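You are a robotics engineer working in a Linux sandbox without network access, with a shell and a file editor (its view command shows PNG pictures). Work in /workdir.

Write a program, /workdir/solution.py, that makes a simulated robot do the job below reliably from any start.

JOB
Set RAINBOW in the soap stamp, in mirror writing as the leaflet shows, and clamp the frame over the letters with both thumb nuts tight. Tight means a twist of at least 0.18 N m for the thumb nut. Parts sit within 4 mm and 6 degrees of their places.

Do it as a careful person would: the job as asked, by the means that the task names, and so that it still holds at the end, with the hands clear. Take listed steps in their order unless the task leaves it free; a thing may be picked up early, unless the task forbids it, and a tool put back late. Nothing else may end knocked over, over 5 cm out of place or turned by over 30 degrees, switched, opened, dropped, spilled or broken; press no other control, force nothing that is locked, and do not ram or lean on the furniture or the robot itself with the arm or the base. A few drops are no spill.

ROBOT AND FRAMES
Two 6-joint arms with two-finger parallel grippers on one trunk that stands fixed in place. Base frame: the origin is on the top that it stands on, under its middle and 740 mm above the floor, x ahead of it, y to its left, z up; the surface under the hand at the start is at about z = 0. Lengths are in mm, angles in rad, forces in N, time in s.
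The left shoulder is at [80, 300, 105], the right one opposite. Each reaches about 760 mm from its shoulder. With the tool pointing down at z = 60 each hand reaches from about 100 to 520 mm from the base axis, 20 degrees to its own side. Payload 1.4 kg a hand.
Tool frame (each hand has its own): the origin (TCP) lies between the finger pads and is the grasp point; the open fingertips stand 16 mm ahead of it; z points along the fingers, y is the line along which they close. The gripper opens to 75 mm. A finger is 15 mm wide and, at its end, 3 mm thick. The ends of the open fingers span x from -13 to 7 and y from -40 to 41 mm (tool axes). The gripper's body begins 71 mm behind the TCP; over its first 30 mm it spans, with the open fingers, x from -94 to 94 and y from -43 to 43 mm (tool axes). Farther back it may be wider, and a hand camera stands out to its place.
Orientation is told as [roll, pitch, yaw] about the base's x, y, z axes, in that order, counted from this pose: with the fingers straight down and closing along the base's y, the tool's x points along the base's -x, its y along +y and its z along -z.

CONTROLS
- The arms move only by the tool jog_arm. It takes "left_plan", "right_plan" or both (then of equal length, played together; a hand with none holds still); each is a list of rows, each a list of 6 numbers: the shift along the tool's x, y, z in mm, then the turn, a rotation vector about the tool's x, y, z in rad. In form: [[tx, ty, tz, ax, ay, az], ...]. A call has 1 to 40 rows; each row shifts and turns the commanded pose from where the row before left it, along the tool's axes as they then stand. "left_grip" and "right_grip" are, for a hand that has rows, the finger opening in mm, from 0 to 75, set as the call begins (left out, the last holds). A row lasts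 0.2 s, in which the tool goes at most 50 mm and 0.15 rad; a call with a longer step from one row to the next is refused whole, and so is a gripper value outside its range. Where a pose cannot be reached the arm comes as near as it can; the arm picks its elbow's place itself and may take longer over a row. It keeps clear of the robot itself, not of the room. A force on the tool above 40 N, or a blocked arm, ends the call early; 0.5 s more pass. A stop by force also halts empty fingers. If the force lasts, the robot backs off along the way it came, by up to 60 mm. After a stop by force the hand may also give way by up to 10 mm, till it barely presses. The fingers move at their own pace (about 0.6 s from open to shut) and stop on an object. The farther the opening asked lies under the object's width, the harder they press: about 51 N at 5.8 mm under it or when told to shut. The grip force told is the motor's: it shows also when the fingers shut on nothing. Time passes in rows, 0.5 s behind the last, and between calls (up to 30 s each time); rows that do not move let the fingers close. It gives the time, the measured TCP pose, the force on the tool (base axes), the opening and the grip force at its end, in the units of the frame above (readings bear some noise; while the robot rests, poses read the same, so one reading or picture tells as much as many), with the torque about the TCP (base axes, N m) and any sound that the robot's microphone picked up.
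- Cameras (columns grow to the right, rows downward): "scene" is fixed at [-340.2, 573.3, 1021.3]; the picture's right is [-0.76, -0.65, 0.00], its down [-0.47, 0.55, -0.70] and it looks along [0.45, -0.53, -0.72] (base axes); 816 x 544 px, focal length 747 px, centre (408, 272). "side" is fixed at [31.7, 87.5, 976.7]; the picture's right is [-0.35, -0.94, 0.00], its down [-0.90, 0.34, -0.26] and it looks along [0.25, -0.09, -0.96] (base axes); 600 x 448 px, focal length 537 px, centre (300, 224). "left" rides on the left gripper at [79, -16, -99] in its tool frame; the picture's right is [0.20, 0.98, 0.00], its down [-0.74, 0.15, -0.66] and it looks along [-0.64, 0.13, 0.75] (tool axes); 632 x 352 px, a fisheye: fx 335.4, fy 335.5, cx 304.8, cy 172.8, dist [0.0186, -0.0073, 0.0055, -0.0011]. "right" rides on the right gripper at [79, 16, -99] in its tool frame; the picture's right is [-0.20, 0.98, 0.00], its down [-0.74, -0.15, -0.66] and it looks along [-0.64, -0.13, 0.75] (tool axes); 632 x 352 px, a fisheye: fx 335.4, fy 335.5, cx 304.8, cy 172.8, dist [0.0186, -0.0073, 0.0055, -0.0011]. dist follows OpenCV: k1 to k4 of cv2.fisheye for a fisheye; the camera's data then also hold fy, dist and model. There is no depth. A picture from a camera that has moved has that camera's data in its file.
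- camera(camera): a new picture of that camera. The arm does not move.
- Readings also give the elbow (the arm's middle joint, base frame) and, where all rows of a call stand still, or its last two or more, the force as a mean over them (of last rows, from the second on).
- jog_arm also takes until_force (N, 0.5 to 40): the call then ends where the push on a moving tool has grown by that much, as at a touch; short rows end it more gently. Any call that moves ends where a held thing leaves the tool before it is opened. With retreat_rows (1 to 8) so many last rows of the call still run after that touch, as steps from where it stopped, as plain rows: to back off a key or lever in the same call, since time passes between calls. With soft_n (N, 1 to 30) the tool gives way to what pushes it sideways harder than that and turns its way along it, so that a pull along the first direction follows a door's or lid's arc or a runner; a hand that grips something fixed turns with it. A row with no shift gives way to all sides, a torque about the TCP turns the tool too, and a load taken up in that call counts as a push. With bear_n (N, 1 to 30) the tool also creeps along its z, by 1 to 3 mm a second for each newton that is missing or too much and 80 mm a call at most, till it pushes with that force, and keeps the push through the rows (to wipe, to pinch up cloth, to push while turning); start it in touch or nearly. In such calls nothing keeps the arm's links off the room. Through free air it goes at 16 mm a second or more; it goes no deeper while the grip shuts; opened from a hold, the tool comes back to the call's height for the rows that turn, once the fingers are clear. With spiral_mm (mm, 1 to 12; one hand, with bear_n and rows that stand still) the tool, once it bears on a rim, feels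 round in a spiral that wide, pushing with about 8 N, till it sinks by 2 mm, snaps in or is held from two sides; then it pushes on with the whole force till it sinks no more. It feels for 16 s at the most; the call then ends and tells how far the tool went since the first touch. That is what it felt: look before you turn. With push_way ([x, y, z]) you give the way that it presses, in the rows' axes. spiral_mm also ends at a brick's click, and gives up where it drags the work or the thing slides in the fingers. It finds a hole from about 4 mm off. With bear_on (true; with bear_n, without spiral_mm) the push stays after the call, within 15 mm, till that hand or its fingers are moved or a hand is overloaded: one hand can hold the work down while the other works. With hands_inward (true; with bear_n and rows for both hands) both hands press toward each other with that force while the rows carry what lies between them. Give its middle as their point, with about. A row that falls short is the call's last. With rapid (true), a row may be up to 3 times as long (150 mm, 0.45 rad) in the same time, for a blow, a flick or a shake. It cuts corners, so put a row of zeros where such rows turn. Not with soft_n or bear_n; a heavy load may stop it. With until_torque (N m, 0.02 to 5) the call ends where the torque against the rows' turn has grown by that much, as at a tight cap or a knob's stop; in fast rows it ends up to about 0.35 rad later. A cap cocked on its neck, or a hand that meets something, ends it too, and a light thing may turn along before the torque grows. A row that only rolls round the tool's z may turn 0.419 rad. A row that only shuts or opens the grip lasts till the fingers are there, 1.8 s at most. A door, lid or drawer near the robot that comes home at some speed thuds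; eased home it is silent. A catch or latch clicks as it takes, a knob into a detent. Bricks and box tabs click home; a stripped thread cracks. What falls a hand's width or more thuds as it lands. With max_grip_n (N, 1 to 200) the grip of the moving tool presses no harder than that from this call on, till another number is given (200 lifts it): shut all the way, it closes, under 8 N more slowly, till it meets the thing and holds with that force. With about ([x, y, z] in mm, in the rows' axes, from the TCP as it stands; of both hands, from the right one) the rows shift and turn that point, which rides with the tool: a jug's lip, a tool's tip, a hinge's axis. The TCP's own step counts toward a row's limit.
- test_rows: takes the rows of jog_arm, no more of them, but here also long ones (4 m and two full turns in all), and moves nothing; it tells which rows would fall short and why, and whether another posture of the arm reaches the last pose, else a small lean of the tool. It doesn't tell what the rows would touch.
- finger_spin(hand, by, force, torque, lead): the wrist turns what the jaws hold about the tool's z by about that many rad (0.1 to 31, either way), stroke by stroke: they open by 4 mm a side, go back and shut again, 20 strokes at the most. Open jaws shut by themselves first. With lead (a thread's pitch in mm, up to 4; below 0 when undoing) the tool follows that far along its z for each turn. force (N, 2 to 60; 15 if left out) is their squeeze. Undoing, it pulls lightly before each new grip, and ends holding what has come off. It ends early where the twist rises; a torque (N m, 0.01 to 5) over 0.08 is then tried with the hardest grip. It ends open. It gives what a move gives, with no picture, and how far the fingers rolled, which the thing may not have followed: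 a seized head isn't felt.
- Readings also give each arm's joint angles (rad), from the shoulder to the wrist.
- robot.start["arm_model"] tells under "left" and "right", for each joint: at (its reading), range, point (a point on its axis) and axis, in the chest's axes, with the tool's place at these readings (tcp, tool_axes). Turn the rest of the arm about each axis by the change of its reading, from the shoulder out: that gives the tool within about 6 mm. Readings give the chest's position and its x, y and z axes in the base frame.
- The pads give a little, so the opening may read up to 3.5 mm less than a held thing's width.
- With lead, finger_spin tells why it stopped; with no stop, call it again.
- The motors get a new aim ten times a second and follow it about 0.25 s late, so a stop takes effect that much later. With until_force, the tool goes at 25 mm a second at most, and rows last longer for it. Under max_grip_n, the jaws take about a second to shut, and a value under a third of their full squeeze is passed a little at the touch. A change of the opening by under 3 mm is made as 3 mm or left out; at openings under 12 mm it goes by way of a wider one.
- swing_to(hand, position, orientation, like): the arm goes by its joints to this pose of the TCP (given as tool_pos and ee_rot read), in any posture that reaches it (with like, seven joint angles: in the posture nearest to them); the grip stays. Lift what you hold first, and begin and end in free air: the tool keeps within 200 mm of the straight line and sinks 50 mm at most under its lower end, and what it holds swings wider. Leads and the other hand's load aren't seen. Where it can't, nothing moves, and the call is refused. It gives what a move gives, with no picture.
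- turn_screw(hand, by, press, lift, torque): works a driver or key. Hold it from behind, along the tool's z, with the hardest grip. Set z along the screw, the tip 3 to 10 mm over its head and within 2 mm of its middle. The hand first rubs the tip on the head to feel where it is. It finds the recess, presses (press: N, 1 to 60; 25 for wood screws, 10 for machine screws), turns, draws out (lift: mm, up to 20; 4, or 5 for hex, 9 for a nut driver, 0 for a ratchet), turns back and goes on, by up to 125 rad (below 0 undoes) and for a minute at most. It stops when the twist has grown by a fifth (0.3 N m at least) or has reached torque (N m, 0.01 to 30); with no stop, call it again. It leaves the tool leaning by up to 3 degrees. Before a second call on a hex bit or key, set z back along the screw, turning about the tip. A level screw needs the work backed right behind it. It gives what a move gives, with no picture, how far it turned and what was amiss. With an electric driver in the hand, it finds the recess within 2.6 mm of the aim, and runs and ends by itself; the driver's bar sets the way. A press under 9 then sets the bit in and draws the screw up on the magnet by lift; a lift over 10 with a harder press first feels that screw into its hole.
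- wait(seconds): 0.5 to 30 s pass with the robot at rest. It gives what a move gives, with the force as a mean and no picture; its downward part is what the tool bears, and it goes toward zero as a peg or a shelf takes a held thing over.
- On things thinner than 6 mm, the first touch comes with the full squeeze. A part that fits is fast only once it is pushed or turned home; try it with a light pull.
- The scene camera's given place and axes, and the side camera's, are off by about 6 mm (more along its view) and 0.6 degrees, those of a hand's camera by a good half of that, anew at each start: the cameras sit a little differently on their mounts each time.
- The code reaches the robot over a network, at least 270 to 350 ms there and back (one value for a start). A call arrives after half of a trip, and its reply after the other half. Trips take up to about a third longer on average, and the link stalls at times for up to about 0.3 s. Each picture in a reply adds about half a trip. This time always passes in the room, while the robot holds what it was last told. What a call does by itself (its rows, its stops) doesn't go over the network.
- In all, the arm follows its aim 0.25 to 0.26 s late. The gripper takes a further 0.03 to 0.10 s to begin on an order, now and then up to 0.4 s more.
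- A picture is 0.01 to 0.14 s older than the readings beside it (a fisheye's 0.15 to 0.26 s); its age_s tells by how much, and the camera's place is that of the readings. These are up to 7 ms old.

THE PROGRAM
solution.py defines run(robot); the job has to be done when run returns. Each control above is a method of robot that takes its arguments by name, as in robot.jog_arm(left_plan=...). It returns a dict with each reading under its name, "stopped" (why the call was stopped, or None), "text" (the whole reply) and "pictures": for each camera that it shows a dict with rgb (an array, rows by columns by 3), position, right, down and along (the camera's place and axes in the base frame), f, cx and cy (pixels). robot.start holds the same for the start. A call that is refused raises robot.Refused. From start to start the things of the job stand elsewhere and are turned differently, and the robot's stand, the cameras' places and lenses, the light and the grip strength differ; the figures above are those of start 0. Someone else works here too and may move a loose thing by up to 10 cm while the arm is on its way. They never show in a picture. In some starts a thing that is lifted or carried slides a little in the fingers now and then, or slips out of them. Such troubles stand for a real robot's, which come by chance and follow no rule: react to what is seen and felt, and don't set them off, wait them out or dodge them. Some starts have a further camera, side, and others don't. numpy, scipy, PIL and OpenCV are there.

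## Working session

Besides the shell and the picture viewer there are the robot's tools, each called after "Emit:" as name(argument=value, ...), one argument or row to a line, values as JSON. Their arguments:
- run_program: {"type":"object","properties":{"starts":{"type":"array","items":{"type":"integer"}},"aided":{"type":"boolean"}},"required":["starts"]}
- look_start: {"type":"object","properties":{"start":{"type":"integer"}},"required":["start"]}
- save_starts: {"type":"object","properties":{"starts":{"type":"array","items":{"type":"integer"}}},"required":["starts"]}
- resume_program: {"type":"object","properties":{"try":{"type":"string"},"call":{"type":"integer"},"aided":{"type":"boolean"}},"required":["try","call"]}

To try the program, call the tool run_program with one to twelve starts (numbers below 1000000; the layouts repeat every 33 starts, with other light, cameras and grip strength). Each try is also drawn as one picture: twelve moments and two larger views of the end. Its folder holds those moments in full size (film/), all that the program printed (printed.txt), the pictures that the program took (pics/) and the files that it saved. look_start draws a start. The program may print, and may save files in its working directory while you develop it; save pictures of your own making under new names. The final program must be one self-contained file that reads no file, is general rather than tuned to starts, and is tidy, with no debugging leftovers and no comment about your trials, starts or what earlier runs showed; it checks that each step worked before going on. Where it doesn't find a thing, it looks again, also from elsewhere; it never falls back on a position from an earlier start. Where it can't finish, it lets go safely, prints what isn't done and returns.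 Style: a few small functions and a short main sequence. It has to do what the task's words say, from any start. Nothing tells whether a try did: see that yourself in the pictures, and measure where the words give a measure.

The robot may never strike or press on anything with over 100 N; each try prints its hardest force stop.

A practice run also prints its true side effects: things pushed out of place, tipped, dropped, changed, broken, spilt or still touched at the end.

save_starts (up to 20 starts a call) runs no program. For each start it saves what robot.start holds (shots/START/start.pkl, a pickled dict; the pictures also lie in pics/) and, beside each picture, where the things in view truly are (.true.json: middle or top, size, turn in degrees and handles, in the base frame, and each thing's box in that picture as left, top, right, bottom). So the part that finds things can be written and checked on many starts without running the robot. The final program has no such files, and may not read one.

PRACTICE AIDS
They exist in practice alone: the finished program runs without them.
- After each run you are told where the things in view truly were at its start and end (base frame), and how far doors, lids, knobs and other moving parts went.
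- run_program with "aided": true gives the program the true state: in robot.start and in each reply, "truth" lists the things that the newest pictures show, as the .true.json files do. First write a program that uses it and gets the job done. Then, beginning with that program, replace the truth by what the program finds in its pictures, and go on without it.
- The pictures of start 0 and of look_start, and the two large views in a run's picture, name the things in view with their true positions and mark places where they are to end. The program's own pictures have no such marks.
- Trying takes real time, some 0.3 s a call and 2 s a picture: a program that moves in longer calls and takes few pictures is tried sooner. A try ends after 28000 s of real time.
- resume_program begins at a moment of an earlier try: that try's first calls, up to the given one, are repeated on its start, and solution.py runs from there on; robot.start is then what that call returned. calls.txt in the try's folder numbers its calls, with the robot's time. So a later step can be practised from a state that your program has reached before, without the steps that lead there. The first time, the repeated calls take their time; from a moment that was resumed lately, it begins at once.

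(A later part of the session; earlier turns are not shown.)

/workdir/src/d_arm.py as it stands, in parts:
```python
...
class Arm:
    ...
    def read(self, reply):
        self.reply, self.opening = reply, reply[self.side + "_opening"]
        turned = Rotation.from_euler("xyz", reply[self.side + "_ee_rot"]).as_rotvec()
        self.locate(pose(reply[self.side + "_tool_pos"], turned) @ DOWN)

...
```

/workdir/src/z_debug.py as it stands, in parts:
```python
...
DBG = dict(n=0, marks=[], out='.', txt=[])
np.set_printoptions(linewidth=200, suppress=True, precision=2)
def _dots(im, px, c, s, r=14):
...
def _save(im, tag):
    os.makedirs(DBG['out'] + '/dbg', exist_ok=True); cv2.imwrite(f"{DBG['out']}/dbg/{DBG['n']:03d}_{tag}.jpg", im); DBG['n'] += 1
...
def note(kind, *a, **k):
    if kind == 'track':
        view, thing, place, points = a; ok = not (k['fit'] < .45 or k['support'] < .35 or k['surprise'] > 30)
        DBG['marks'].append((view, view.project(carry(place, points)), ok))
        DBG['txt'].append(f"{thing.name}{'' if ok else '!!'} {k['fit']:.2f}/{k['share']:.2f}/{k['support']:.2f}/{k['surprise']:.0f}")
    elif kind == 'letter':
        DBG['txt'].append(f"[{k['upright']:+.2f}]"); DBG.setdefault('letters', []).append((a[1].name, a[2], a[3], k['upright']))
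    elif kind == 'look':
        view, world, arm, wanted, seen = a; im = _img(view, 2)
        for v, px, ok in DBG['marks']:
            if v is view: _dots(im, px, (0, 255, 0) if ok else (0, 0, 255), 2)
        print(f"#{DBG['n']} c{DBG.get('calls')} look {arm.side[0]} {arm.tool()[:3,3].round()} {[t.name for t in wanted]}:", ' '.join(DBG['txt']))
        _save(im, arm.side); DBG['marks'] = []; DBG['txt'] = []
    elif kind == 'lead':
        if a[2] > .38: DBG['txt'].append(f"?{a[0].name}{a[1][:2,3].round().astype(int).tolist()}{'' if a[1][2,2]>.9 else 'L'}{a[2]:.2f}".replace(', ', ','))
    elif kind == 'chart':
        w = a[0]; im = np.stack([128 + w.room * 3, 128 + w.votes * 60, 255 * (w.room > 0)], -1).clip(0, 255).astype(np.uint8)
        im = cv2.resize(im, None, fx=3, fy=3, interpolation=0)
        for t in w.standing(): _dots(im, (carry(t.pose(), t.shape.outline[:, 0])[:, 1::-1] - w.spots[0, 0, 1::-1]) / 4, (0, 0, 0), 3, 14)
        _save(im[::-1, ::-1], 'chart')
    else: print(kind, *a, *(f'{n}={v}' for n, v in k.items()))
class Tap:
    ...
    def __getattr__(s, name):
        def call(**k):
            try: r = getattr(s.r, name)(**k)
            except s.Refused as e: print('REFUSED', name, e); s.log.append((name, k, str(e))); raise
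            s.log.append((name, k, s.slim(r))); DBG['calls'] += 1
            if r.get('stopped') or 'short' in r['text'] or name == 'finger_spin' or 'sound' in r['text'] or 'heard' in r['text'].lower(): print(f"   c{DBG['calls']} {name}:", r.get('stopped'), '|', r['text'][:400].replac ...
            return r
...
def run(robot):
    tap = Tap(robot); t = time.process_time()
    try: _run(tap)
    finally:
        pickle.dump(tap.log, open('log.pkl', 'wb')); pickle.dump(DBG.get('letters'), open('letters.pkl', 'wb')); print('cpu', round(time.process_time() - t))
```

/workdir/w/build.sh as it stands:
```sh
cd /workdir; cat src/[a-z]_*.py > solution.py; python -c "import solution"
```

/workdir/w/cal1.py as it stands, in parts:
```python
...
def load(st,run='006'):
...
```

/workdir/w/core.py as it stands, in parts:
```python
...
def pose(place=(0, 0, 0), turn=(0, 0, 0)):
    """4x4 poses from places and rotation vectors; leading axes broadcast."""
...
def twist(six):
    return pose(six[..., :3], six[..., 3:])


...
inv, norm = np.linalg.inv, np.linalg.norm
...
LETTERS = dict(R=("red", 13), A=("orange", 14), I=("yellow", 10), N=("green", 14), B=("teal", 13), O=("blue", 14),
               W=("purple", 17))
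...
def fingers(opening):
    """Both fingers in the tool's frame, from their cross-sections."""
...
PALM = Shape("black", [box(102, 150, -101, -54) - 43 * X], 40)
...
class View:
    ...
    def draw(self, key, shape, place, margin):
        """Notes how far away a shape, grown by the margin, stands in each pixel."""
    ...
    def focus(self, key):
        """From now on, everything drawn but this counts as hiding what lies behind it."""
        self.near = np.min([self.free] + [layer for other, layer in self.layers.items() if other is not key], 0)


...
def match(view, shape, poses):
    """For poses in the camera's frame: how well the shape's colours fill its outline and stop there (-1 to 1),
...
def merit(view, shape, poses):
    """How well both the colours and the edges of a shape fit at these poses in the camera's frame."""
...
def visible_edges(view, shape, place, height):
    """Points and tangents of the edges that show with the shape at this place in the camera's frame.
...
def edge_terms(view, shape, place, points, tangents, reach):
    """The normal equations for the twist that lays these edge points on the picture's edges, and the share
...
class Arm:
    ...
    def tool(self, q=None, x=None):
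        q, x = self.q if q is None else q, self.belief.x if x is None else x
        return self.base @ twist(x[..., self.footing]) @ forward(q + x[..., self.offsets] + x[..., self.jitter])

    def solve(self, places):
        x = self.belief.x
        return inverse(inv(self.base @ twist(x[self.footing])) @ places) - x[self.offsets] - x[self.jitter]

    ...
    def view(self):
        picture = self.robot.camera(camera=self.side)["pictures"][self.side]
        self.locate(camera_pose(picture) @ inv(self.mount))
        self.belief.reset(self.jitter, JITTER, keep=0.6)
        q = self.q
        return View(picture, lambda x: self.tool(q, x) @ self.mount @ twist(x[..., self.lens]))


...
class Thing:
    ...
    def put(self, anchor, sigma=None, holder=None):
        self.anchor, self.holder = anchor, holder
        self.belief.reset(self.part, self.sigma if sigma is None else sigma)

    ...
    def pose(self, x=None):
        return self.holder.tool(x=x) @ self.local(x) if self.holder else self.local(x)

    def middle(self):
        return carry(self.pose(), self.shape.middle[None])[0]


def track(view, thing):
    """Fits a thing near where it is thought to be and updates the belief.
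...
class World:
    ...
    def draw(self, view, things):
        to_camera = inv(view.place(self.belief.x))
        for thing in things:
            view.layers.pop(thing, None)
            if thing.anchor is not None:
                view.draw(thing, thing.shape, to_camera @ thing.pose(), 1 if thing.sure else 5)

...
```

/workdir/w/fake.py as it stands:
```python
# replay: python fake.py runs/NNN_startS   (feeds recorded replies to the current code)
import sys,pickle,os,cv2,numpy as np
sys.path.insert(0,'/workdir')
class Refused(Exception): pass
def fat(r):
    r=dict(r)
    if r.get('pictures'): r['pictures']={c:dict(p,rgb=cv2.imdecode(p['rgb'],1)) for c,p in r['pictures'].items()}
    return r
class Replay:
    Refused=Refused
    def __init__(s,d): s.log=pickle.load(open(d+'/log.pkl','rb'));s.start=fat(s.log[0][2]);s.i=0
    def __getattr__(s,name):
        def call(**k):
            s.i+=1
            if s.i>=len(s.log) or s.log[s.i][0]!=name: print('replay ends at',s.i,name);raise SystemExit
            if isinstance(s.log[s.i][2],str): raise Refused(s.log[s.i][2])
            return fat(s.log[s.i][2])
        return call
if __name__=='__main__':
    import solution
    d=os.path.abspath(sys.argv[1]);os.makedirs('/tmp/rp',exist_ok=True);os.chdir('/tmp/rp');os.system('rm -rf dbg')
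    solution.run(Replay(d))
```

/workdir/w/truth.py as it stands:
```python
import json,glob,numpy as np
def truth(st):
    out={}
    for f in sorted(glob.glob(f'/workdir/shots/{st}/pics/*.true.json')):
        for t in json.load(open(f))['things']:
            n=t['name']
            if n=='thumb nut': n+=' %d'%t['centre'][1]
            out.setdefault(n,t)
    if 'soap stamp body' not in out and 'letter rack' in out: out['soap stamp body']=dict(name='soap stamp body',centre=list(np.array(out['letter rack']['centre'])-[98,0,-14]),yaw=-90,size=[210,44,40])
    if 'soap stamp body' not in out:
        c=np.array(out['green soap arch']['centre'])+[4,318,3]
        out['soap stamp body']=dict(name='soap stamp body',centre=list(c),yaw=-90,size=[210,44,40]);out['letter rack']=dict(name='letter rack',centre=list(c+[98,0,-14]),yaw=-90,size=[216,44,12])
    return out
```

View /workdir/w/a.png

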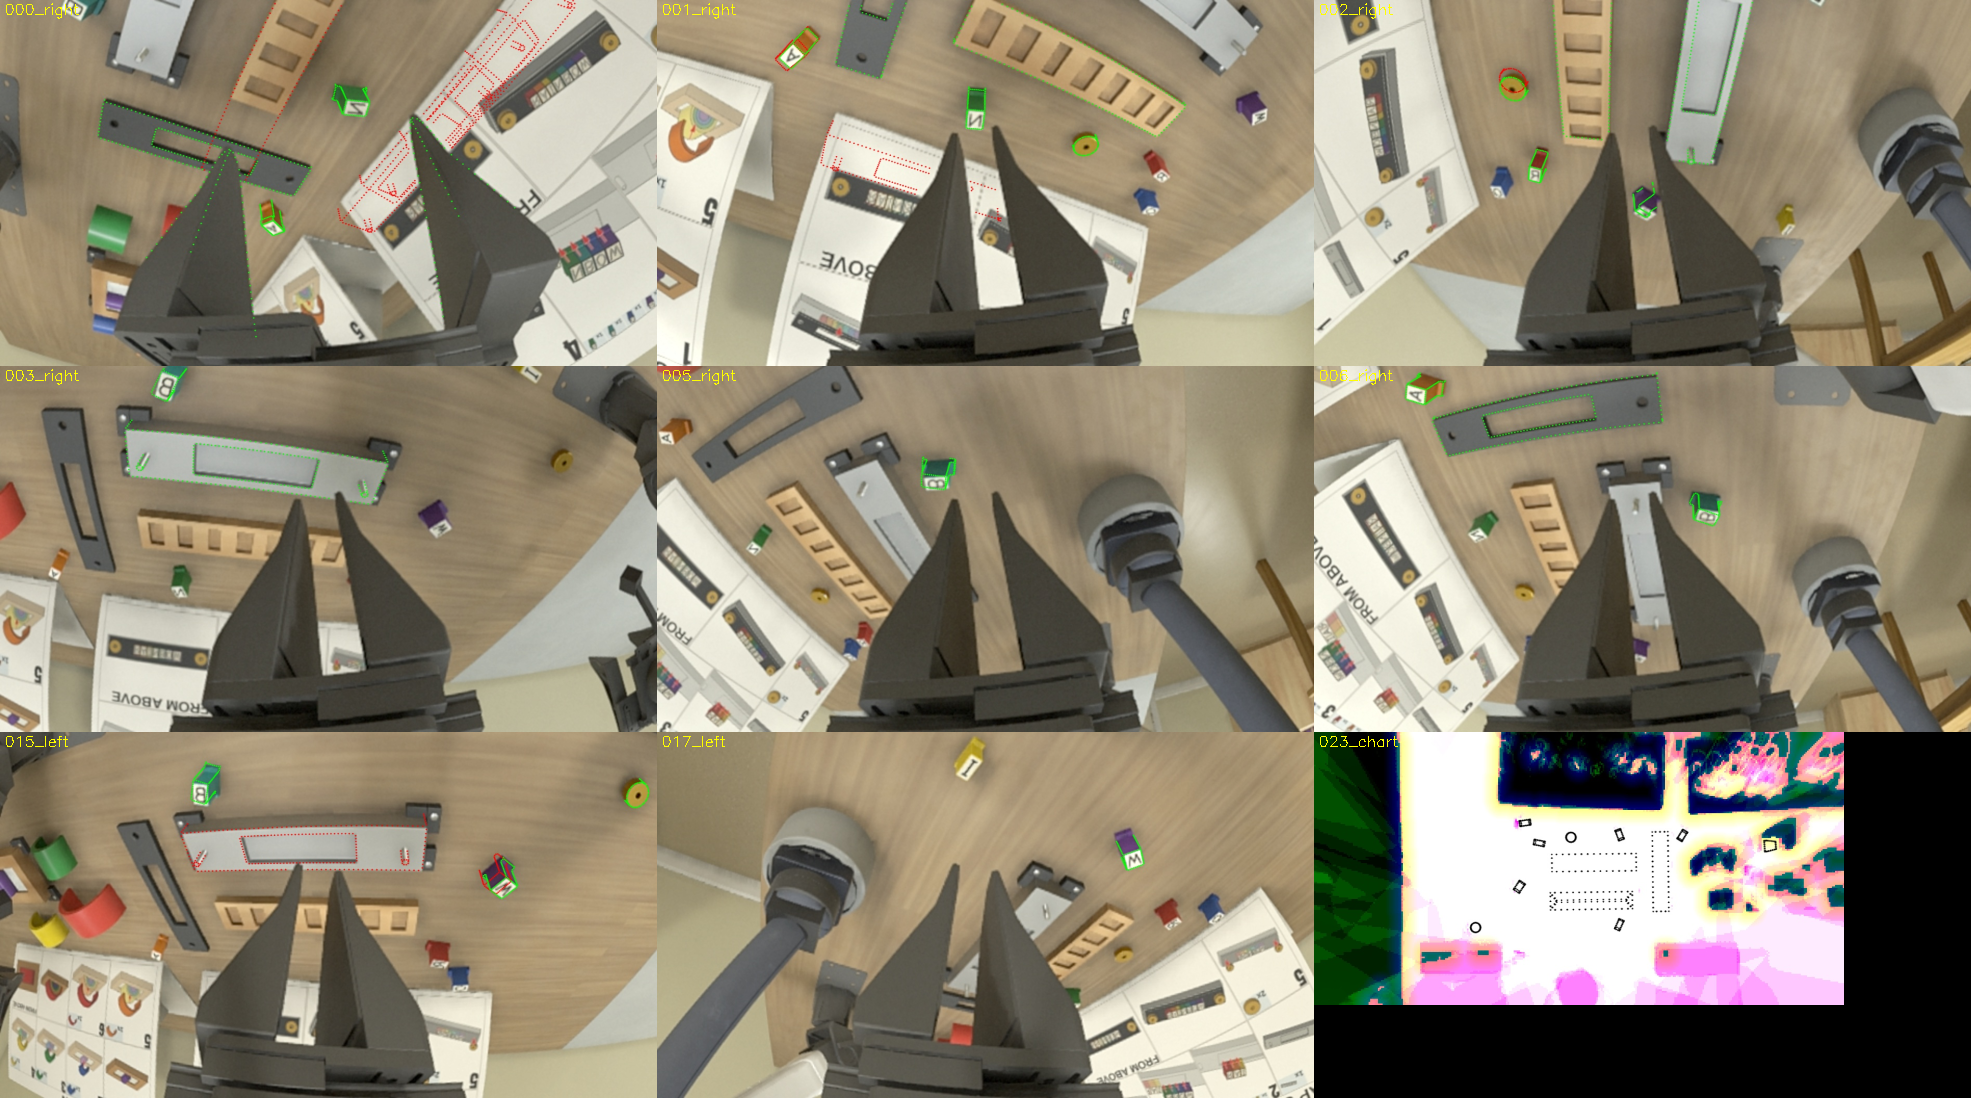

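```bash
cd /workdir; python - <<'E'
s=open('src/z_debug.py').read()
s=s.replace("        _save(im, arm.side); DBG","        DBG.setdefault('views', []).append((DBG['calls'], arm.side, arm.aim.copy(), arm.opening))\n        _save(im, arm.side); DBG")
s=s.replace("pickle.dump(DBG.get('letters'), open('letters.pkl', 'wb'));","pickle.dump(DBG.get('letters'), open('letters.pkl', 'wb')); pickle.dump(DBG.get('views'), open('views.pkl', 'wb'));")
open('src/z_debug.py','w').write(s)
E
sh w/build.sh; OMP_NUM_THREADS=1 python w/fake.py runs/010_start10 | tail -3; cp /tmp/rp/views.pkl runs/010_start10/; cat w/cal3.py | head -90; cat w/cal4.py
```

```text
[ 0.58  0.46 -1.68  4.41  1.4  -1.39] [ 1.47  0.8  -1.99 -0.02  0.    0.  ] [-1.93  1.49 -2.3   0.    0.01  0.  ]
[-0.77 -4.35  2.64  0.58 -1.39 -7.68] [-1.52 -0.1   1.4   0.03  0.01 -0.01] [ 0.7  -0.32 -5.52  0.   -0.    0.01]
cpu 17
from cal1 import *
import json,glob
V=pickle.load(open('V2.pkl','rb'))
COL=['red','orange','yellow','green','teal','blue','purple']
g0=dict(L=210,W=44,H=20,pl=98,pw=30,pd=5,sx=85,sr=3,sz=40,bl=19.5,fl=28,fh=5,bh=29,w0=13,w1=14,w2=10,w3=14,w4=13,w5=14,w6=17,nr=12.7,nh=12,nhole=3,FL=204,FW=40,FH=8,wl=98,ww=21,hx=85,hr=3.5,RL=216,RW=44,RH=12)
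def boxedges(hx,hy,z0,z1,nx,ny,nz): return rect(hx,hy,z0,nx,ny)+rect(hx,hy,z1,nx,ny)+[line((x,y,z0),(x,y,z1),nz) for x in (-hx,hx) for y in (-hy,hy)]
def shape(name,g,eye,sol=False):
    if name=='stamp':
        G=[g[k] for k in 'L W H pl pw pd sx sr sz'.split()]
        return solids(G) if sol else stamp(G,eye)[0]
    if name in COL:
        w=g['w%d'%COL.index(name)]/2;b=g['bl']/2;f=g['fl']/2;fh=g['fh'];H=g['bh']
        if sol: return [planes(boxv(-w,w,-b,b,0,H)),planes(boxv(-w,w,-f,f,0,fh))]
        E=rect(w,b,H,5,7)+rect(w,f,0,5,9)+[line((x,y,fh),(x,y,H),8) for x in (-w,w) for y in (-b,b)]
        for s in (-1,1):
            E+=[line((-w,s*f,fh),(w,s*f,fh),5)]
            for x in (-w,w): E+=[line((x,s*b,fh),(x,s*f,fh),1),line((x,s*f,0),(x,s*f,fh),1)]
        return np.vstack(E)
    if name[:3]=='nut':
        if sol: return [planes(cylv(0,0,g['nr'],0,g['nh'],32))]
        return np.vstack([ring(0,0,g['nr'],g['nh'],28),ring(0,0,g['nr'],0,28),ring(0,0,g['nhole'],g['nh'],10)]+sides(0,0,g['nr'],0,g['nh'],eye,3))
    if name=='frame':
        L,W,H,l,w=g['FL']/2,g['FW']/2,g['FH'],g['wl']/2,g['ww']/2
        if sol: return [planes(v) for v in (boxv(-L,-l,-W,W,0,H),boxv(l,L,-W,W,0,H),boxv(-L,L,-W,-w,0,H),boxv(-L,L,w,W,0,H))]
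        return np.vstack(boxedges(L,W,0,H,40,10,2)+rect(l,w,H,24,6)+rect(l,w,0,24,6)+[ring(s*g['hx'],0,g['hr'],H,10) for s in (-1,1)])
    if name=='rack':
        L,W,H=g['RL']/2,g['RW']/2,g['RH']
        if sol: return [planes(boxv(-L,L,-W,W,0,H))]
        return np.vstack(boxedges(L,W,0,H,40,10,2))
def truth(st):
    O={};seen=set()
    for f in glob.glob(f'/workdir/shots/{st}/pics/*.true.json'):
        for t in json.load(open(f))['things']:
            n=t['name'];key=(n,tuple(t['centre']))
            if key in seen: continue
            seen.add(key)
            n={'letter rack':'rack','clamp frame':'frame','thumb nut':'nut1' if 'nut0' in O else 'nut0'}.get(n,n.replace(' letter block',''))
            if n in COL+['rack','frame','nut0','nut1']: O[n]=flat(t['centre'][0],t['centre'][1],np.radians(t['yaw']))
    O['stamp']=flat(217,-40,-np.pi/2);return O
if __name__=='__main__':
  OB={st:truth(st) for st in (3,10,14,18)};OB0={st:dict(o) for st,o in OB.items()}
  g=dict(g0);gk=list(g0);idx={};n=len(gk)
  for st in OB:
    for name in OB[st]: idx[st,name]=n;n+=3
  prior={k:3. for k in gk};prior.update(L=.02,W=.3,H=3,FL=.3,FW=.3,RL=.3,RW=.3,fl=.3)
  for it,sig in enumerate([6,4,3,2.5,2,1.5,1.2,1.2]):
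    Hh=np.zeros((n,n));b=np.zeros(n);keep=[]
    SOL={name:shape(name,g,None,True) for name in OB[3]}
    for v in V:
      O=OB[v.st];Ci=inv(v.C);rows=[];v.pts=[]
      for name,M in O.items():
        X=Ci@M;eye=inv(X)[:3,3]
        if X[2,3]<20 or np.linalg.norm(X[:3,3])>330: continue
        E=shape(name,g,eye);px,nr,ok=vis(v,X,E,SOL[name])
        if ok.sum()<8: continue
        for n2,M2 in O.items():
            if n2!=name and np.linalg.norm(M2[:3,3]-M[:3,3])<170:
                Y=inv(M2)@M
                for pl in SOL[n2]: ok&=~blocked(xf(Y,E[:,:3]),xf(Y,eye),pl,1)
        if ok.sum()<8: continue
        P=E[ok,:3];px=px[ok];nr=nr[ok];v.pts.append(px)
        d,w=peaks(*profile(v,px,nr,int(2*sig+1)),sig);w=np.clip((w-1)/3,0,1)
        Pc=xf(X,P);Gd=np.array([((v.proj(Pc+e*1e-2)-px)*nr).sum(1)*1e2 for e in np.eye(3)]).T
        Jc=-np.c_[Gd,np.cross(Pc,Gd)];Go=Gd@X[:3,:3]
        J=np.zeros((len(P),n));J[:,idx[v.st,name]:idx[v.st,name]+3]=np.c_[Go[:,:2],np.cross(P,Go)[:,2]]
        if it>=2:
          for i,k in enumerate(gk):
            rel=(i<9) if name=='stamp' else (9<=i<13 or k=='w%d'%COL.index(name)) if name in COL else (20<=i<23) if name[:3]=='nut' else (23<=i<30) if name=='frame' else i>=30
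            if rel: J[:,i]=((shape(name,{**g,k:g[k]+.01},eye)[ok,:3]-P)*Go).sum(1)*100
        rows.append((Jc,J,d,w))
      Jc,J,d,w=[np.concatenate(a) for a in zip(*rows)]
      x=np.zeros(6)
      for _ in range(6):
          ww=w/(1+((d-Jc@x)/(.3*sig+.2))**2);A=Jc.T@(Jc*ww[:,None])+np.diag([.05]*3+[500]*3);x=np.linalg.solve(A,Jc.T@(ww*d))
      B=Jc.T@(J*ww[:,None]);Ai=np.linalg.inv(A);bc=Jc.T@(ww*d)
      Hh+=J.T@(J*ww[:,None])-B.T@Ai@B;b+=J.T@(ww*d)-B.T@Ai@bc;keep.append((Ai,B,bc));v.q_=ww.sum()/w.sum();v.cov=Ai
    for i,k in enumerate(gk): Hh[i,i]+=10/prior[k]**2;b[i]+=10*(g0[k]-g[k])/prior[k]**2
    for (st,name),i in idx.items():
        D=inv(OB[st][name])@OB0[st][name];e=np.r_[D[:2,3],logr(D[:3,:3])[2]];W=10/np.array([.4,.4,.008])**2
        Hh[i:i+3,i:i+3]+=np.diag(W);b[i:i+3]+=W*e
    x=np.linalg.solve(Hh,b)
    for i,k in enumerate(gk): g[k]+=x[i]
    for (st,name),i in idx.items(): OB[st][name]=OB[st][name]@flat(*x[i:i+3])
    for v,(Ai,B,bc) in zip(V,keep): v.C=v.C@twist(Ai@(bc-B@x))
    print(it,np.percentile([v.q_ for v in V],[5,25,50]).round(2),{k:round(float(a),2) for k,a in g.items()},flush=True)
  pickle.dump((V,OB,g),open('V3.pkl','wb'))
  grid([draw(v,[(np.vstack(v.pts),(0,255,0))],s=1.5) for v in V[5::33]],2,'/workdir/w/a.png')
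from cal1 import *
from scipy.optimize import least_squares
V,OB,g=pickle.load(open('V3.pkl','rb'))
KS={h:Kin(pickle.load(open('/workdir/shots/0/start.pkl','rb')),h) for h in ('left','right')}
for v in V: v.C[2,3]+=1.2
for mode in ('off','off+back','off+back+base'):
 print(mode)
 for st in (3,10,14,18):
  for h in ('right','left'):
    W=[v for v in V if v.st==st and v.hand==h and v.q_>.68];k=KS[h]
    def pred(x,v):
        s=np.tanh((v.r['qc']-v.q)/.006)
        return (twist(x[18:24]) if 'base' in mode else np.eye(4))@k.fk(v.q+x[:6]+(x[12:18]*s if 'back' in mode else 0))@mount(h)@twist(x[6:12])
    def res(x):
        o=[]
        for v in W:
            D=inv(v.C)@pred(x,v);o.append(np.r_[D[:3,3]/1,logr(D[:3,:3])/.005])
        return np.r_[np.ravel(o),x[:6]/.05,x[6:9]/3,x[9:12]/.005,x[12:18]/.02,x[18:21]/3,x[21:24]/.01]
    r=least_squares(res,np.zeros(24),loss='soft_l1')
    print(st,h[0],len(W),np.degrees(r.x[:6]).round(1),r.x[6:9].round(1),np.degrees(r.x[9:12]).round(1),'bk',np.degrees(r.x[12:18]).round(1),r.x[18:21].round(1),np.sqrt((r.fun[:-24].reshape(-1,6)**2).mean(0)).round(1))
    if mode=='off' and st==10:
        for v in W:
            qt=k.ik(v.C@inv(mount(h)@twist(r.x[6:12])),v.q)
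            if qt is not None: print('    ',v.q.round(2),np.degrees(v.r['qc']-v.q).round(1),np.degrees(qt-v.q).round(1))
```

Emit:
run_program(
  starts=[0,3,14],
  aided=true,
)

```text
start 0: the program ran to its end; ended at 197 s after 54 calls; force stops 0; side effects: none; picture: runs/011_start0/film.png
truly, at the start (base frame, mm): red letter block middle [395.0, -165.0, 15.0], turned 26.0 degrees; orange letter block middle [330.0, 1.0, 15.0], turned -125.0 degrees; yellow letter block middle [261.0, 106.0, 15.0], turned 154.0 degrees; green letter block middle [150.0, 113.0, 15.0], turned -136.0 degrees; teal letter block middle [381.0, -101.0, 15.0], turned 165.0 degrees; blue letter block middle [76.0, -103.0, 15.0], turned 0.0 degrees; purple letter block middle [217.0, 20.0, 15.0], turned 8.0 degrees; clamp frame middle [292.0, -329.0, 4.0], turned -5.0 degrees; thumb nut middle [306.0, 121.0, 6.0], turned 64.0 degrees; thumb nut middle [146.0, -212.0, 6.0], turned 5.0 degrees; red soap arch middle [298.0, -442.0, 27.0], turned -86.0 degrees; letter rack middle [315.0, -140.0, 6.0], turned -90.0 degrees; stamp leaflet middle [552.0, -106.0, 133.0], turned -93.0 degrees; soap stamp body middle [217.0, -140.0, 20.0], turned -90.0 degrees; green soap arch middle [213.0, -458.0, 17.0], turned -94.0 degrees; yellow soap arch middle [355.0, -600.0, 20.0], turned -93.0 degrees
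truly, at the end (base frame, mm): red letter block middle [395.0, -165.0, 15.0], turned 26.0 degrees; orange letter block middle [330.0, 1.0, 15.0], turned -125.0 degrees; yellow letter block middle [261.0, 106.0, 15.0], turned 154.0 degrees; green letter block middle [150.0, 113.0, 15.0], turned -136.0 degrees; teal letter block middle [381.0, -101.0, 15.0], turned 165.0 degrees; blue letter block middle [76.0, -103.0, 15.0], turned 0.0 degrees; purple letter block middle [217.0, 20.0, 15.0], turned 8.0 degrees; clamp frame middle [292.0, -329.0, 4.0], turned -5.0 degrees; thumb nut middle [306.0, 121.0, 6.0], turned 64.0 degrees; thumb nut middle [146.0, -212.0, 6.0], turned 5.0 degrees; red soap arch middle [298.0, -442.0, 27.0], turned -86.0 degrees; green soap arch middle [213.0, -458.0, 17.0], turned -94.0 degrees; yellow soap arch middle [355.0, -600.0, 20.0], turned -93.0 degrees; rainbow mould middle [240.0, -600.0, 20.0], turned -90.0 degrees; rainbow leaflet middle [529.0, -600.0, 133.0], turned -90.0 degrees; letter rack middle [315.0, -140.0, 6.0], turned -90.0 degrees
67.] []: stamp 0.70/1.00/0.90/12 N!! 0.38/1.00/0.51/6 ?N[114,122]0.80 N 0.82/1.00/0.95/0 W 0.82/1.00/0.81/10 [+1.09] nut 1 0.78/1.00/1.00/9 ?I[226,125]0.67 I 0.58/1.00/0.93/1 ?nut 2[285,-112]0.48 ?nut 2[285,-112]0.47 ?nut 2[288,-153]0.44
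#4 c16 look r [  15. -119.  177.] []: ?frame[36,-300]0.49 ?frame[36,-318]0.42 ?O[54,-98]0.76 O 0.76/1.00/0.94/2
#5 c18 look r [  73. -163.  168.] []: stamp 0.77/1.00/0.93/3 O 0.69/1.00/0.92/11 nut 1 0.93/0.52/1.00/7 ?nut 2[283,-112]0.42 ?nut 2[285,-138]0.39 ?nut 2[287,-165]0.39
#6 c20 look r [ 182. -202.  172.] []: stamp 0.95/0.75/0.86/16 nut 1 0.93/0.64/0.97/6
#7 c22 look r [ 244. -328.  168.] []: ?frame[285,-312]0.86 frame 0.94/1.00/0.99/0
#8 c24 look r [ 218. -286.  173.] []: frame 0.94/1.00/0.99/7
#9 c26 look r [ 183. -380.  170.] []: frame 0.93/0.20/0.97/1 ?nut 2[235,-520]0.41
#10 c28 look r [ 340. -362.  163.] []: 
#12 c34 look l [288.  72. 188.] []: fingers 0.77/0.96/0.67/12 A!! 0.00/0.97/0.09/2 I!! 0.33/1.00/0.48/16 ?I[309,118]L0.40 N 0.69/1.00/0.78/7 ?nut 2[284,134]0.65 nut 2!! 0.45/1.00/0.97/27
#13 c36 look l [284. 141. 167.] []: ?A[314,4]0.65 A 0.55/1.00/0.64/8 [+0.72] ?nut 2[285,131]0.85 nut 2 0.91/0.94/0.93/6
#14 c38 look l [238.  63. 175.] []: A 0.62/1.00/0.58/26 [+1.40] W 0.70/1.00/0.86/9 [+1.71]
#15 c40 look l [132.   4. 173.] []: N!! 0.64/1.00/0.75/31 ?N[136,123]0.79 N 0.78/1.00/0.93/0 W 0.73/1.00/0.53/29 [+1.55] ?I[252,111]0.67 I 0.60/1.00/0.83/0
#16 c42 look l [ 22. 113. 186.] []: 
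#17 c44 look l [ 76. 160. 173.] []: N 0.73/1.00/0.98/15
#18 c46 look l [188. 212. 178.] []: I 0.56/1.00/0.84/6 N 0.73/1.00/0.71/3
#19 c48 look l [241. 348. 180.] []: 
#20 c50 look l [217. 303. 178.] []: 
#21 c52 look l [173. 398. 179.] []: 
#22 c54 look l [336. 388. 174.] []: 
stamp:[ 212.1 -138.6   20.2] yaw -88.7 tilt 0.1
frame:[ 291.3 -326.5    3.6] yaw -3.1 tilt 0.0
R:[ 392.  -159.6   13.4] yaw 32.9 tilt 2.5
A:[322.8   6.9  14. ] yaw -125.9 tilt 2.6
I:[253.7 111.   12.3] yaw -25.6 tilt 1.1
N:[140.7 116.5  14.7] yaw -137.1 tilt 2.7
B:[375.9 -96.1  13.8] yaw 165.8 tilt 1.1
O:[  69.8 -102.6   11.5] yaw -179.3 tilt 0.4
W:[208.4  21.8  13.9] yaw 9.5 tilt 0.8
nut 1:[ 142.2 -212.2    6.1] yaw -123.2 tilt 2.8
nut 2:[297.4 126.6   7.3] yaw -77.4 tilt 2.0
rack:[ 309.6 -111.4    6.1] yaw -88.6 tilt 0.6
[ 0.78  0.29 -0.05  2.67 -1.76  0.68] [ 7.44 -4.93 -0.62  0.   -0.01 -0.  ] [-1.31 -0.96 -5.44 -0.01  0.    0.  ]
[ 0.49 -1.91 -1.23  1.23  1.3  -0.95] [-8.76  5.95 -0.2   0.02  0.02  0.01] [ 5.03 -4.01 -3.09  0.01  0.    0.01]
cpu 17

start 3: the program ran to its end; ended at 201 s after 54 calls; force stops 0; side effects: none; picture: runs/011_start3/film.png
truly, at the start (base frame, mm): red letter block middle [367.0, -333.0, 15.0], turned 3.0 degrees; orange letter block middle [176.0, 139.0, 15.0], turned -89.0 degrees; yellow letter block middle [157.0, -221.0, 15.0], turned 131.0 degrees; green letter block middle [387.0, 57.0, 15.0], turned -99.0 degrees; teal letter block middle [220.0, 190.0, 15.0], turned -120.0 degrees; blue letter block middle [420.0, -68.0, 15.0], turned 7.0 degrees; purple letter block middle [338.0, 127.0, 15.0], turned 51.0 degrees; clamp frame middle [308.0, -208.0, 4.0], turned 2.0 degrees; thumb nut middle [147.0, 32.0, 6.0],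 turned -16.0 degrees; thumb nut middle [86.0, 66.0, 6.0], turned 24.0 degrees; red soap arch middle [298.0, -342.0, 27.0], turned -86.0 degrees; green soap arch middle [213.0, -358.0, 17.0], turned -94.0 degrees; yellow soap arch middle [355.0, -500.0, 20.0], turned -93.0 degrees; rainbow leaflet middle [529.0, -500.0, 133.0], turned -90.0 degrees; rainbow mould middle [240.0, -500.0, 20.0], turned -90.0 degrees; letter rack middle [315.0, -40.0, 6.0], turned -90.0 degrees
truly, at the end (base frame, mm): red letter block middle [367.0, -333.0, 15.0], turned 3.0 degrees; orange letter block middle [176.0, 139.0, 15.0], turned -89.0 degrees; yellow letter block middle [157.0, -221.0, 15.0], turned 131.0 degrees; green letter block middle [387.0, 57.0, 15.0], turned -99.0 degrees; teal letter block middle [220.0, 190.0, 15.0], turned -120.0 degrees; blue letter block middle [420.0, -68.0, 15.0], turned 7.0 degrees; purple letter block middle [338.0, 127.0, 15.0], turned 51.0 degrees; clamp frame middle [308.0, -208.0, 4.0], turned 2.0 degrees; thumb nut middle [147.0, 32.0, 6.0], turned -16.0 degrees; thumb nut middle [86.0, 66.0, 6.0], turned 24.0 degrees; yellow soap arch middle [355.0, -500.0, 20.0], turned -93.0 degrees; red soap arch middle [298.0, -342.0, 27.0], turned -86.0 degrees; rainbow mould middle [240.0, -500.0, 20.0], turned -90.0 degrees; green soap arch middle [213.0, -358.0, 17.0], turned -94.0 degrees; rainbow leaflet middle [529.0, -500.0, 133.0], turned -90.0 degrees; orange soap arch middle [300.0, -655.0, 24.0], turned -87.0 degrees
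stamp[254,-41]0.71 stamp 0.68/0.99/0.83/2 ?B[269,191]0.77 B 0.80/1.00/0.93/1 [+0.03]
#4 c16 look r [ 36. -83. 188.] []: 
#5 c18 look r [  93. -132.  173.] []: 
#6 c20 look r [ 214. -192.  181.] []: frame 0.95/0.42/0.99/19
#7 c22 look r [ 267. -353.  183.] []: R 0.70/1.00/0.86/14 [+1.41] I 0.46/1.00/0.79/11
#8 c24 look r [ 246. -311.  185.] []: R 0.75/1.00/0.95/10 [+2.07]
#9 c26 look r [ 189. -415.  177.] []: 
#10 c28 look r [ 360. -401.  174.] []: 
#12 c34 look l [316.  70. 198.] []: fingers 0.70/1.00/0.80/5 rack 0.78/0.16/0.90/6 A!! 0.40/1.00/0.40/33 ?A[206,141]0.71 A 0.63/1.00/0.85/3 [+0.69] B!! 0.76/1.00/0.65/36 ?B[256,192]0.73 B 0.83/1.00/0.86/4 [+0.14] W 0.65/1.00/0.44/19 [+0.02]
#13 c36 look l [320. 135. 186.] []: stamp!! 0.56/0.70/0.40/52 W!! 0.11/1.00/0.12/26 ?W[393,102]0.73 W 0.79/1.00/0.66/26 [-0.67]
#14 c38 look l [265.  41. 185.] []: stamp!! 0.80/0.82/0.26/43 nut 1!! 0.00/1.00/0.25/30 ?nut 1[167,3]0.83 nut 1 0.85/1.00/0.93/9 nut 2!! 0.73/1.00/0.62/51 ?nut 2[116,52]0.80 nut 2 0.86/1.00/0.93/4
#15 c40 look l [149.  -7. 170.] []: stamp!! 0.77/0.98/0.12/39 A!! 0.68/1.00/0.96/50 ?A[209,110]0.68 A 0.67/1.00/0.94/3 [+0.71] nut 1!! 0.96/0.90/0.82/46 ?nut 1[174,1]0.81 nut 1 0.94/0.92/0.87/26
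#16 c42 look l [ 24. 108. 171.] []: nut 2!! -0.00/1.00/0.00/1 ?nut 2[86,29]0.84 nut 2 0.79/1.00/0.90/21
#17 c44 look l [ 88. 149. 167.] []: A!! 0.70/1.00/0.78/41 ?A[180,113]0.68 A 0.68/1.00/0.83/3 [+0.69] B!! 0.85/1.00/0.95/60 ?B[229,160]0.77 B 0.85/1.00/0.98/1 [+0.28] nut 2 0.82/1.00/0.90/25
#18 c46 look l [196. 211. 182.] []: A 0.64/1.00/0.95/24 [+1.39] B 0.73/1.00/0.69/5 [+0.60]
#19 c48 look l [249. 344. 191.] []: 
#20 c50 look l [216. 296. 186.] []: 
#21 c52 look l [173. 391. 178.] []: 
#22 c54 look l [337. 382. 193.] []: 
stamp:[236.8 -35.8  19.9] yaw -90.7 tilt 0.0
frame:[ 323.4 -207.4    3.9] yaw -178.7 tilt 0.7
R:[ 384.  -335.1   12.9] yaw 3.4 tilt 0.8
A:[184.5 128.7  13.3] yaw -90.8 tilt 5.0
I:[ 172.  -217.6   16.1] yaw -50.3 tilt 1.4
N:[413.1  60.4  10.7] yaw -101.5 tilt 1.9
B:[232.2 179.5  14. ] yaw -118.6 tilt 4.7
O:[441.4 -69.5  12.8] yaw -175.2 tilt 0.4
W:[363.4 118.5  21.4] yaw 52.2 tilt 4.6
nut 1:[160.1  28.1   8.1] yaw -16.7 tilt 2.8
nut 2:[88.7 60.6  5. ] yaw -98.1 tilt 4.6
rack:[335.3 -38.8   7.5] yaw -91.2 tilt 1.0
[-1.27  0.68 -2.4  -2.65 -1.7   2.98] [-5.58 -1.71  1.3  -0.02  0.01 -0.01] [ 1.1   0.21  3.15 -0.    0.   -0.  ]
[ 0.22 -1.94  0.26  1.28  1.09  4.71] [ 7.86 -1.1  -4.83  0.02 -0.09  0.01] [ 3.7  -0.01 -7.56 -0.01 -0.   -0.  ]
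cpu 18

start 14: the program ran to its end; ended at 200 s after 54 calls; force stops 0; side effects: none; picture: runs/011_start14/film.png
truly, at the start (base frame, mm): red letter block middle [153.0, -46.0, 15.0], turned -34.0 degrees; orange letter block middle [428.0, 6.0, 15.0], turned -9.0 degrees; yellow letter block middle [425.0, -79.0, 15.0], turned -93.0 degrees; green letter block middle [109.0, 66.0, 15.0], turned 115.0 degrees; teal letter block middle [300.0, -176.0, 15.0], turned -7.0 degrees; blue letter block middle [284.0, 117.0, 15.0], turned 179.0 degrees; purple letter block middle [308.0, -263.0, 15.0], turned 114.0 degrees; clamp frame middle [290.0, -212.0, 4.0], turned 0.0 degrees; thumb nut middle [187.0, 184.0, 6.0], turned 150.0 degrees; thumb nut middle [124.0, -97.0, 6.0], turned 4.0 degrees; red soap arch middle [298.0, -342.0, 27.0], turned -86.0 degrees; green soap arch middle [213.0, -358.0, 17.0], turned -94.0 degrees; yellow soap arch middle [355.0, -500.0, 20.0], turned -93.0 degrees; rainbow leaflet middle [529.0, -500.0, 133.0], turned -90.0 degrees; rainbow mould middle [240.0, -500.0, 20.0], turned -90.0 degrees; letter rack middle [315.0, -40.0, 6.0], turned -90.0 degrees
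truly, at the end (base frame, mm): red letter block middle [153.0, -46.0, 15.0], turned -34.0 degrees; orange letter block middle [428.0, 6.0, 15.0], turned -9.0 degrees; yellow letter block middle [425.0, -79.0, 15.0], turned -93.0 degrees; green letter block middle [109.0, 66.0, 15.0], turned 115.0 degrees; teal letter block middle [300.0, -176.0, 15.0], turned -7.0 degrees; blue letter block middle [284.0, 117.0, 15.0], turned 179.0 degrees; purple letter block middle [308.0, -263.0, 15.0], turned 114.0 degrees; clamp frame middle [290.0, -212.0, 4.0], turned 0.0 degrees; thumb nut middle [187.0, 184.0, 6.0], turned 150.0 degrees; thumb nut middle [124.0, -97.0, 6.0], turned 4.0 degrees; red soap arch middle [298.0, -342.0, 27.0], turned -86.0 degrees; yellow soap arch middle [355.0, -500.0, 20.0], turned -93.0 degrees; rainbow mould middle [240.0, -500.0, 20.0], turned -90.0 degrees; green soap arch middle [213.0, -358.0, 17.0], turned -94.0 degrees; rainbow leaflet middle [529.0, -500.0, 133.0], turned -90.0 degrees; orange soap arch middle [300.0, -655.0, 24.0], turned -87.0 degrees
 R 0.52/1.00/0.90/7 [+0.57] ?N[107,68]0.69 N 0.65/1.00/0.86/3 ?nut 1[126,-90]0.69 ?nut 2[126,-90]0.69
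#3 c14 look r [149.  -9. 163.] []: stamp 0.71/0.98/0.81/22 R 0.50/0.79/0.77/12 [+1.23] ?nut 1[184,187]0.75 nut 1 0.74/1.00/0.93/4 ?nut 2[305,-22]0.42
#4 c16 look r [  34. -119.  175.] []: R 0.70/1.00/0.46/29 [+1.34] ?nut 2[120,-94]0.82 nut 2 0.85/1.00/0.86/5
#5 c18 look r [  91. -162.  168.] []: frame!! 0.92/0.94/0.96/39 ?frame[287,-209]0.84 frame 0.93/0.94/0.94/0 R 0.63/0.82/0.98/14 nut 2 0.82/1.00/1.00/12 ?W[301,-262]0.72 W 0.72/1.00/0.88/2 [-0.58]
#6 c20 look r [ 192. -216.  171.] []: frame 0.91/0.98/0.98/4 B 0.75/0.93/0.59/20 [-0.40] nut 2 0.76/1.00/0.98/17
#7 c22 look r [ 245. -345.  175.] []: frame 0.91/0.58/1.00/19 W 0.62/0.67/0.71/5
#8 c24 look r [ 216. -301.  174.] []: W 0.77/0.94/0.44/26 [+0.50]
#9 c26 look r [ 173. -394.  172.] []: 
#10 c28 look r [ 334. -386.  166.] []: 
#12 c34 look l [312.  67. 175.] []: fingers 0.82/1.00/0.68/4 A 0.68/1.00/0.85/1 [+1.37] O!! 0.70/1.00/0.97/36 ?O[287,127]0.71 O 0.70/1.00/0.97/0 nut 1 0.82/1.00/0.95/16
#13 c36 look l [306. 125. 169.] []: stamp 0.99/0.47/0.91/10
#14 c38 look l [247.  52. 171.] []: stamp 0.99/0.74/0.89/1 rack 0.70/0.81/0.95/5 R 0.55/1.00/0.91/20 [+2.06] N 0.74/0.79/0.92/15
#15 c40 look l [137.  -4. 169.] []: stamp 0.70/1.00/0.83/4 R 0.65/1.00/0.86/4 [+2.77] nut 1 0.80/1.00/0.90/3 nut 2 0.93/0.56/0.70/24
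#16 c42 look l [ 26. 101. 179.] []: N 0.73/0.85/0.70/11
#17 c44 look l [ 85. 146. 170.] []: N 0.77/1.00/0.74/5 nut 1 0.91/0.85/0.94/2
#18 c46 look l [195. 203. 178.] []: O 0.76/1.00/0.68/5 nut 1 0.78/0.99/0.87/8
#19 c48 look l [248. 348. 179.] []: 
#20 c50 look l [228. 303. 172.] []: 
#21 c52 look l [176. 401. 174.] []: 
#22 c54 look l [344. 385. 170.] []: 
stamp:[215.6 -38.8  20.3] yaw -90.8 tilt 0.2
frame:[ 285.2 -213.4    4.2] yaw -1.0 tilt 0.3
R:[151.3 -43.9  14.4] yaw -35.1 tilt 1.5
A:[427.6   5.1  13.3] yaw -8.1 tilt 0.4
I:[421.7 -87.4  12.1] yaw -108.0 tilt 1.5
N:[109.7  68.   14.5] yaw -62.7 tilt 1.2
B:[ 294.9 -179.    17. ] yaw -3.2 tilt 1.0
O:[284.6 117.7  13. ] yaw -4.7 tilt 2.3
W:[ 303.6 -264.5   13.8] yaw 111.5 tilt 1.2
nut 1:[187.6 186.1   6.8] yaw -135.0 tilt 2.1
nut 2:[121.3 -94.3   5.8] yaw -45.2 tilt 2.4
rack:[314.4 -45.6   3.9] yaw -90.9 tilt 1.6
[-0.2   0.74 -0.7   3.36  0.58 -1.24] [ 4.02  0.9  -0.77 -0.   -0.01 -0.01] [ 4.23  0.38  8.67 -0.    0.01 -0.  ]
[-0.34 -0.55 -0.2  -0.62 -1.34 -1.8 ] [-3.83  0.1   1.5   0.01 -0.   -0.  ] [ 1.86  1.66 -1.5  -0.    0.    0.  ]
cpu 17
```

```bash
cd /workdir; python - <<'E'
s=open('src/z_debug.py').read()
s=s.replace("np.set_printoptions","import builtins\ndef dprint(*a):\n    with open('dbg.txt', 'a') as f: builtins.print(*a, file=f)\nnp.set_printoptions")
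s=s.replace("        print(f\"#","        dprint(f\"#").replace("else: print(kind","else: dprint(kind").replace(": print(f\"   c{",": dprint(f\"   c{")
open('src/z_debug.py','w').write(s)
E
sed -i "s/rm -rf dbg/rm -rf dbg dbg.txt/" w/fake.py
cd w; cat > off.py <<'E'
# offline harness: recorded pictures
from lib import *
import core,fake
NAMES={c+' letter block':l for l,(c,w) in LETTERS.items()};NAMES.update({'clamp frame':'frame','letter rack':'rack','soap stamp body':'stamp'})
def true_poses(st):
    O={};k=1
    for n,t in truth(st%33 if st>=40 else st).items():
        m=NAMES.get(n)
        if 'nut' in n: m=f'nut {k}';k+=1
        if m: O[m]=pose([*t['centre'][:2],0],Z*np.radians(t['yaw']))
    return O
class Pics:
    def __init__(s,d):
        s.log=pickle.load(open(d+'/log.pkl','rb'));s.start=fake.fat(s.log[0][2]);s.views=pickle.load(open(d+'/views.pkl','rb'));s.st=int(d.split('start')[1])
    def camera(s,camera): return s.cur
    def each(s,w):
        for c,side,aim,op in s.views:
            arm=w.arms[side=='left'];arm.aim=aim;arm.opening=op;s.cur=fake.fat(s.log[c][2]);yield arm
E
cat > t3.py <<'E'
from off import *
marks=[]
core.note=lambda kind,*a,**k: marks.append((a,k)) if kind=='track' else None
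def one(d):
    R=Pics(d);w=World(R);O=true_poses(R.st);out=[];fing={}
    core.JITTER=np.full(6,.008)
    for t in w.things: t.put(O[t.name],[.5,.5,.1,.001,.001,.008]);t.sure=True
    for arm in R.each(w):
        v=arm.view()
        if not arm.jaws.sure:
            arm.jaws.sure=track(v,arm.jaws);fing[arm.side]=w.belief.x[arm.lens].copy()
        for i,(shape,place) in enumerate(w.own+[(fingers(round(arm.opening)),arm.tool()),(PALM,arm.tool())]): v.draw(i,shape,inv(v.place(w.belief.x))@place,1.2)
        w.draw(v,w.things);got=[]
        core.FARTHEST=np.array([40,40,40,.3,.3,.3])
        def vis(t):
            v.focus(t);return match(v,t.shape,(inv(v.place(w.belief.x))@t.pose())[None])[1][0]
        for t in sorted(w.things,key=lambda t:-vis(t)*(1+(t.shape.radius>60))):
            if norm(t.middle()-v.place(w.belief.x)[:3,3])<360 and track(v,t): got.append(t);w.draw(v,w.things)
        M=[]
        for t in got:
            v.focus(t);place=inv(v.place(w.belief.x))@t.pose()
            for i in range(3):
                P,T=visible_edges(v,t.shape,place,lambda p:p[:,2])
                if len(P)<20: break
                F,p,sup=edge_terms(v,t.shape,place,P,T,2);F=F+np.diag([1e-3]*3+[.1]*3);place=place@twist(np.linalg.solve(F+np.diag([.3]*3+[100]*3),p))
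            else: M.append((t.name,place,F,p,sup,merit(v,t.shape,place[None])[0],match(v,t.shape,place[None])[1][0]));M[-1]=(t.name,place,*edge_terms(v,t.shape,place,P,T,2),*M[-1][5:])
        out.append(dict(side=arm.side,q=arm.q.copy(),aim=arm.aim.copy(),C=v.place(w.belief.x),M=M))
    print(d,[len(o['M']) for o in out],fing,[(np.degrees(w.belief.x[a.offsets]),w.belief.x[a.footing][:3],w.belief.x[a.lens][:3]) for a in w.arms],flush=True)
    return dict(st=R.st,views=out,O=O,fing=fing,mount={a.side:a.mount for a in w.arms})
if __name__=='__main__':
    from multiprocessing import Pool
    pickle.dump(Pool(2).map(one,sorted(glob.glob('../runs/01[01]_*'))),open('meas.pkl','wb'))
E
OMP_NUM_THREADS=1 python t3.py 2>&1 | sed 's/array//g'
```

```text
../runs/010_start10 [5, 6, 3, 5, 0, 3, 3, 2, 1, 0, 1, 5, 5, 3, 4, 1, 1, 2, 1, 0, 0, 0] {'right': ([-1.52,  1.32, -2.27,  0.  ,  0.  ,  0.  ]), 'left': ([ 0.02, -1.01, -5.2 , -0.  ,  0.  ,  0.01])} [(([ 0.27,  0.25, -0.4 ,  3.64,  1.31, -1.16]), ([10.8 , -0.09, -0.63]), ([-2.04,  1.61, -2.33])), (([-0.59, -0.02, -0.37,  0.85, -0.65, -6.35]), ([ 2.4 ,  5.18, -0.55]), ([-0.05, -1.02, -5.21]))]
../runs/011_start0 [6, 6, 5, 5, 2, 3, 4, 2, 1, 1, 1, 1, 2, 2, 4, 1, 2, 3, 0, 0, 0, 0] {'right': ([-1.07, -0.56, -5.5 , -0.  , -0.  ,  0.  ]), 'left': ([ 4.85, -4.58, -2.97,  0.  ,  0.  ,  0.01])} [(([-0.14, -0.15, -0.57,  3.11, -1.51,  1.02]), ([ 9.23, -3.09, -3.15]), ([-0.99, -0.6 , -5.43])), (([ 0.28,  0.83, -1.33,  0.98,  1.29, -0.4 ]), ([0.1 , 2.32, 2.3 ]), ([ 4.82, -4.31, -3.  ]))]
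../runs/011_start14 [5, 4, 6, 6, 3, 6, 5, 3, 1, 0, 0, 3, 3, 5, 5, 1, 3, 3, 1, 0, 0, 0] {'right': ([ 4.82,  0.56,  8.71, -0.  , -0.  , -0.  ]), 'left': ([ 1.9 ,  1.78, -1.57, -0.  ,  0.  ,  0.  ])} [(([-0.18,  0.29, -2.9 ,  5.05,  0.46, -1.41]), ([ 8.19, -0.38, -9.51]), ([4.51, 0.4 , 8.68])), (([-0.6 , -1.28, -0.55,  0.29, -1.39, -2.52]), ([-1.21, -2.77, -4.11]), ([ 2.39,  1.97, -1.55]))]
../runs/011_start3 [5, 4, 5, 3, 1, 1, 2, 3, 1, 0, 0, 3, 4, 2, 4, 2, 4, 3, 1, 0, 0, 0] {'right': ([ 1.61,  0.09,  3.25, -0.  , -0.  , -0.  ]), 'left': ([ 3.22,  0.44, -7.67, -0.  ,  0.  ,  0.  ])} [(([-0.1 , -1.37,  0.23, -3.46, -1.92,  3.37]), ([-13.74,  -6.45,  -1.71]), ([1.43, 0.13, 3.26])), (([ 0.06,  1.8 , -0.89,  1.68,  0.55,  2.47]), ([4.57, 2.18, 1.74]), ([ 3.12,  0.49, -7.61]))]
```

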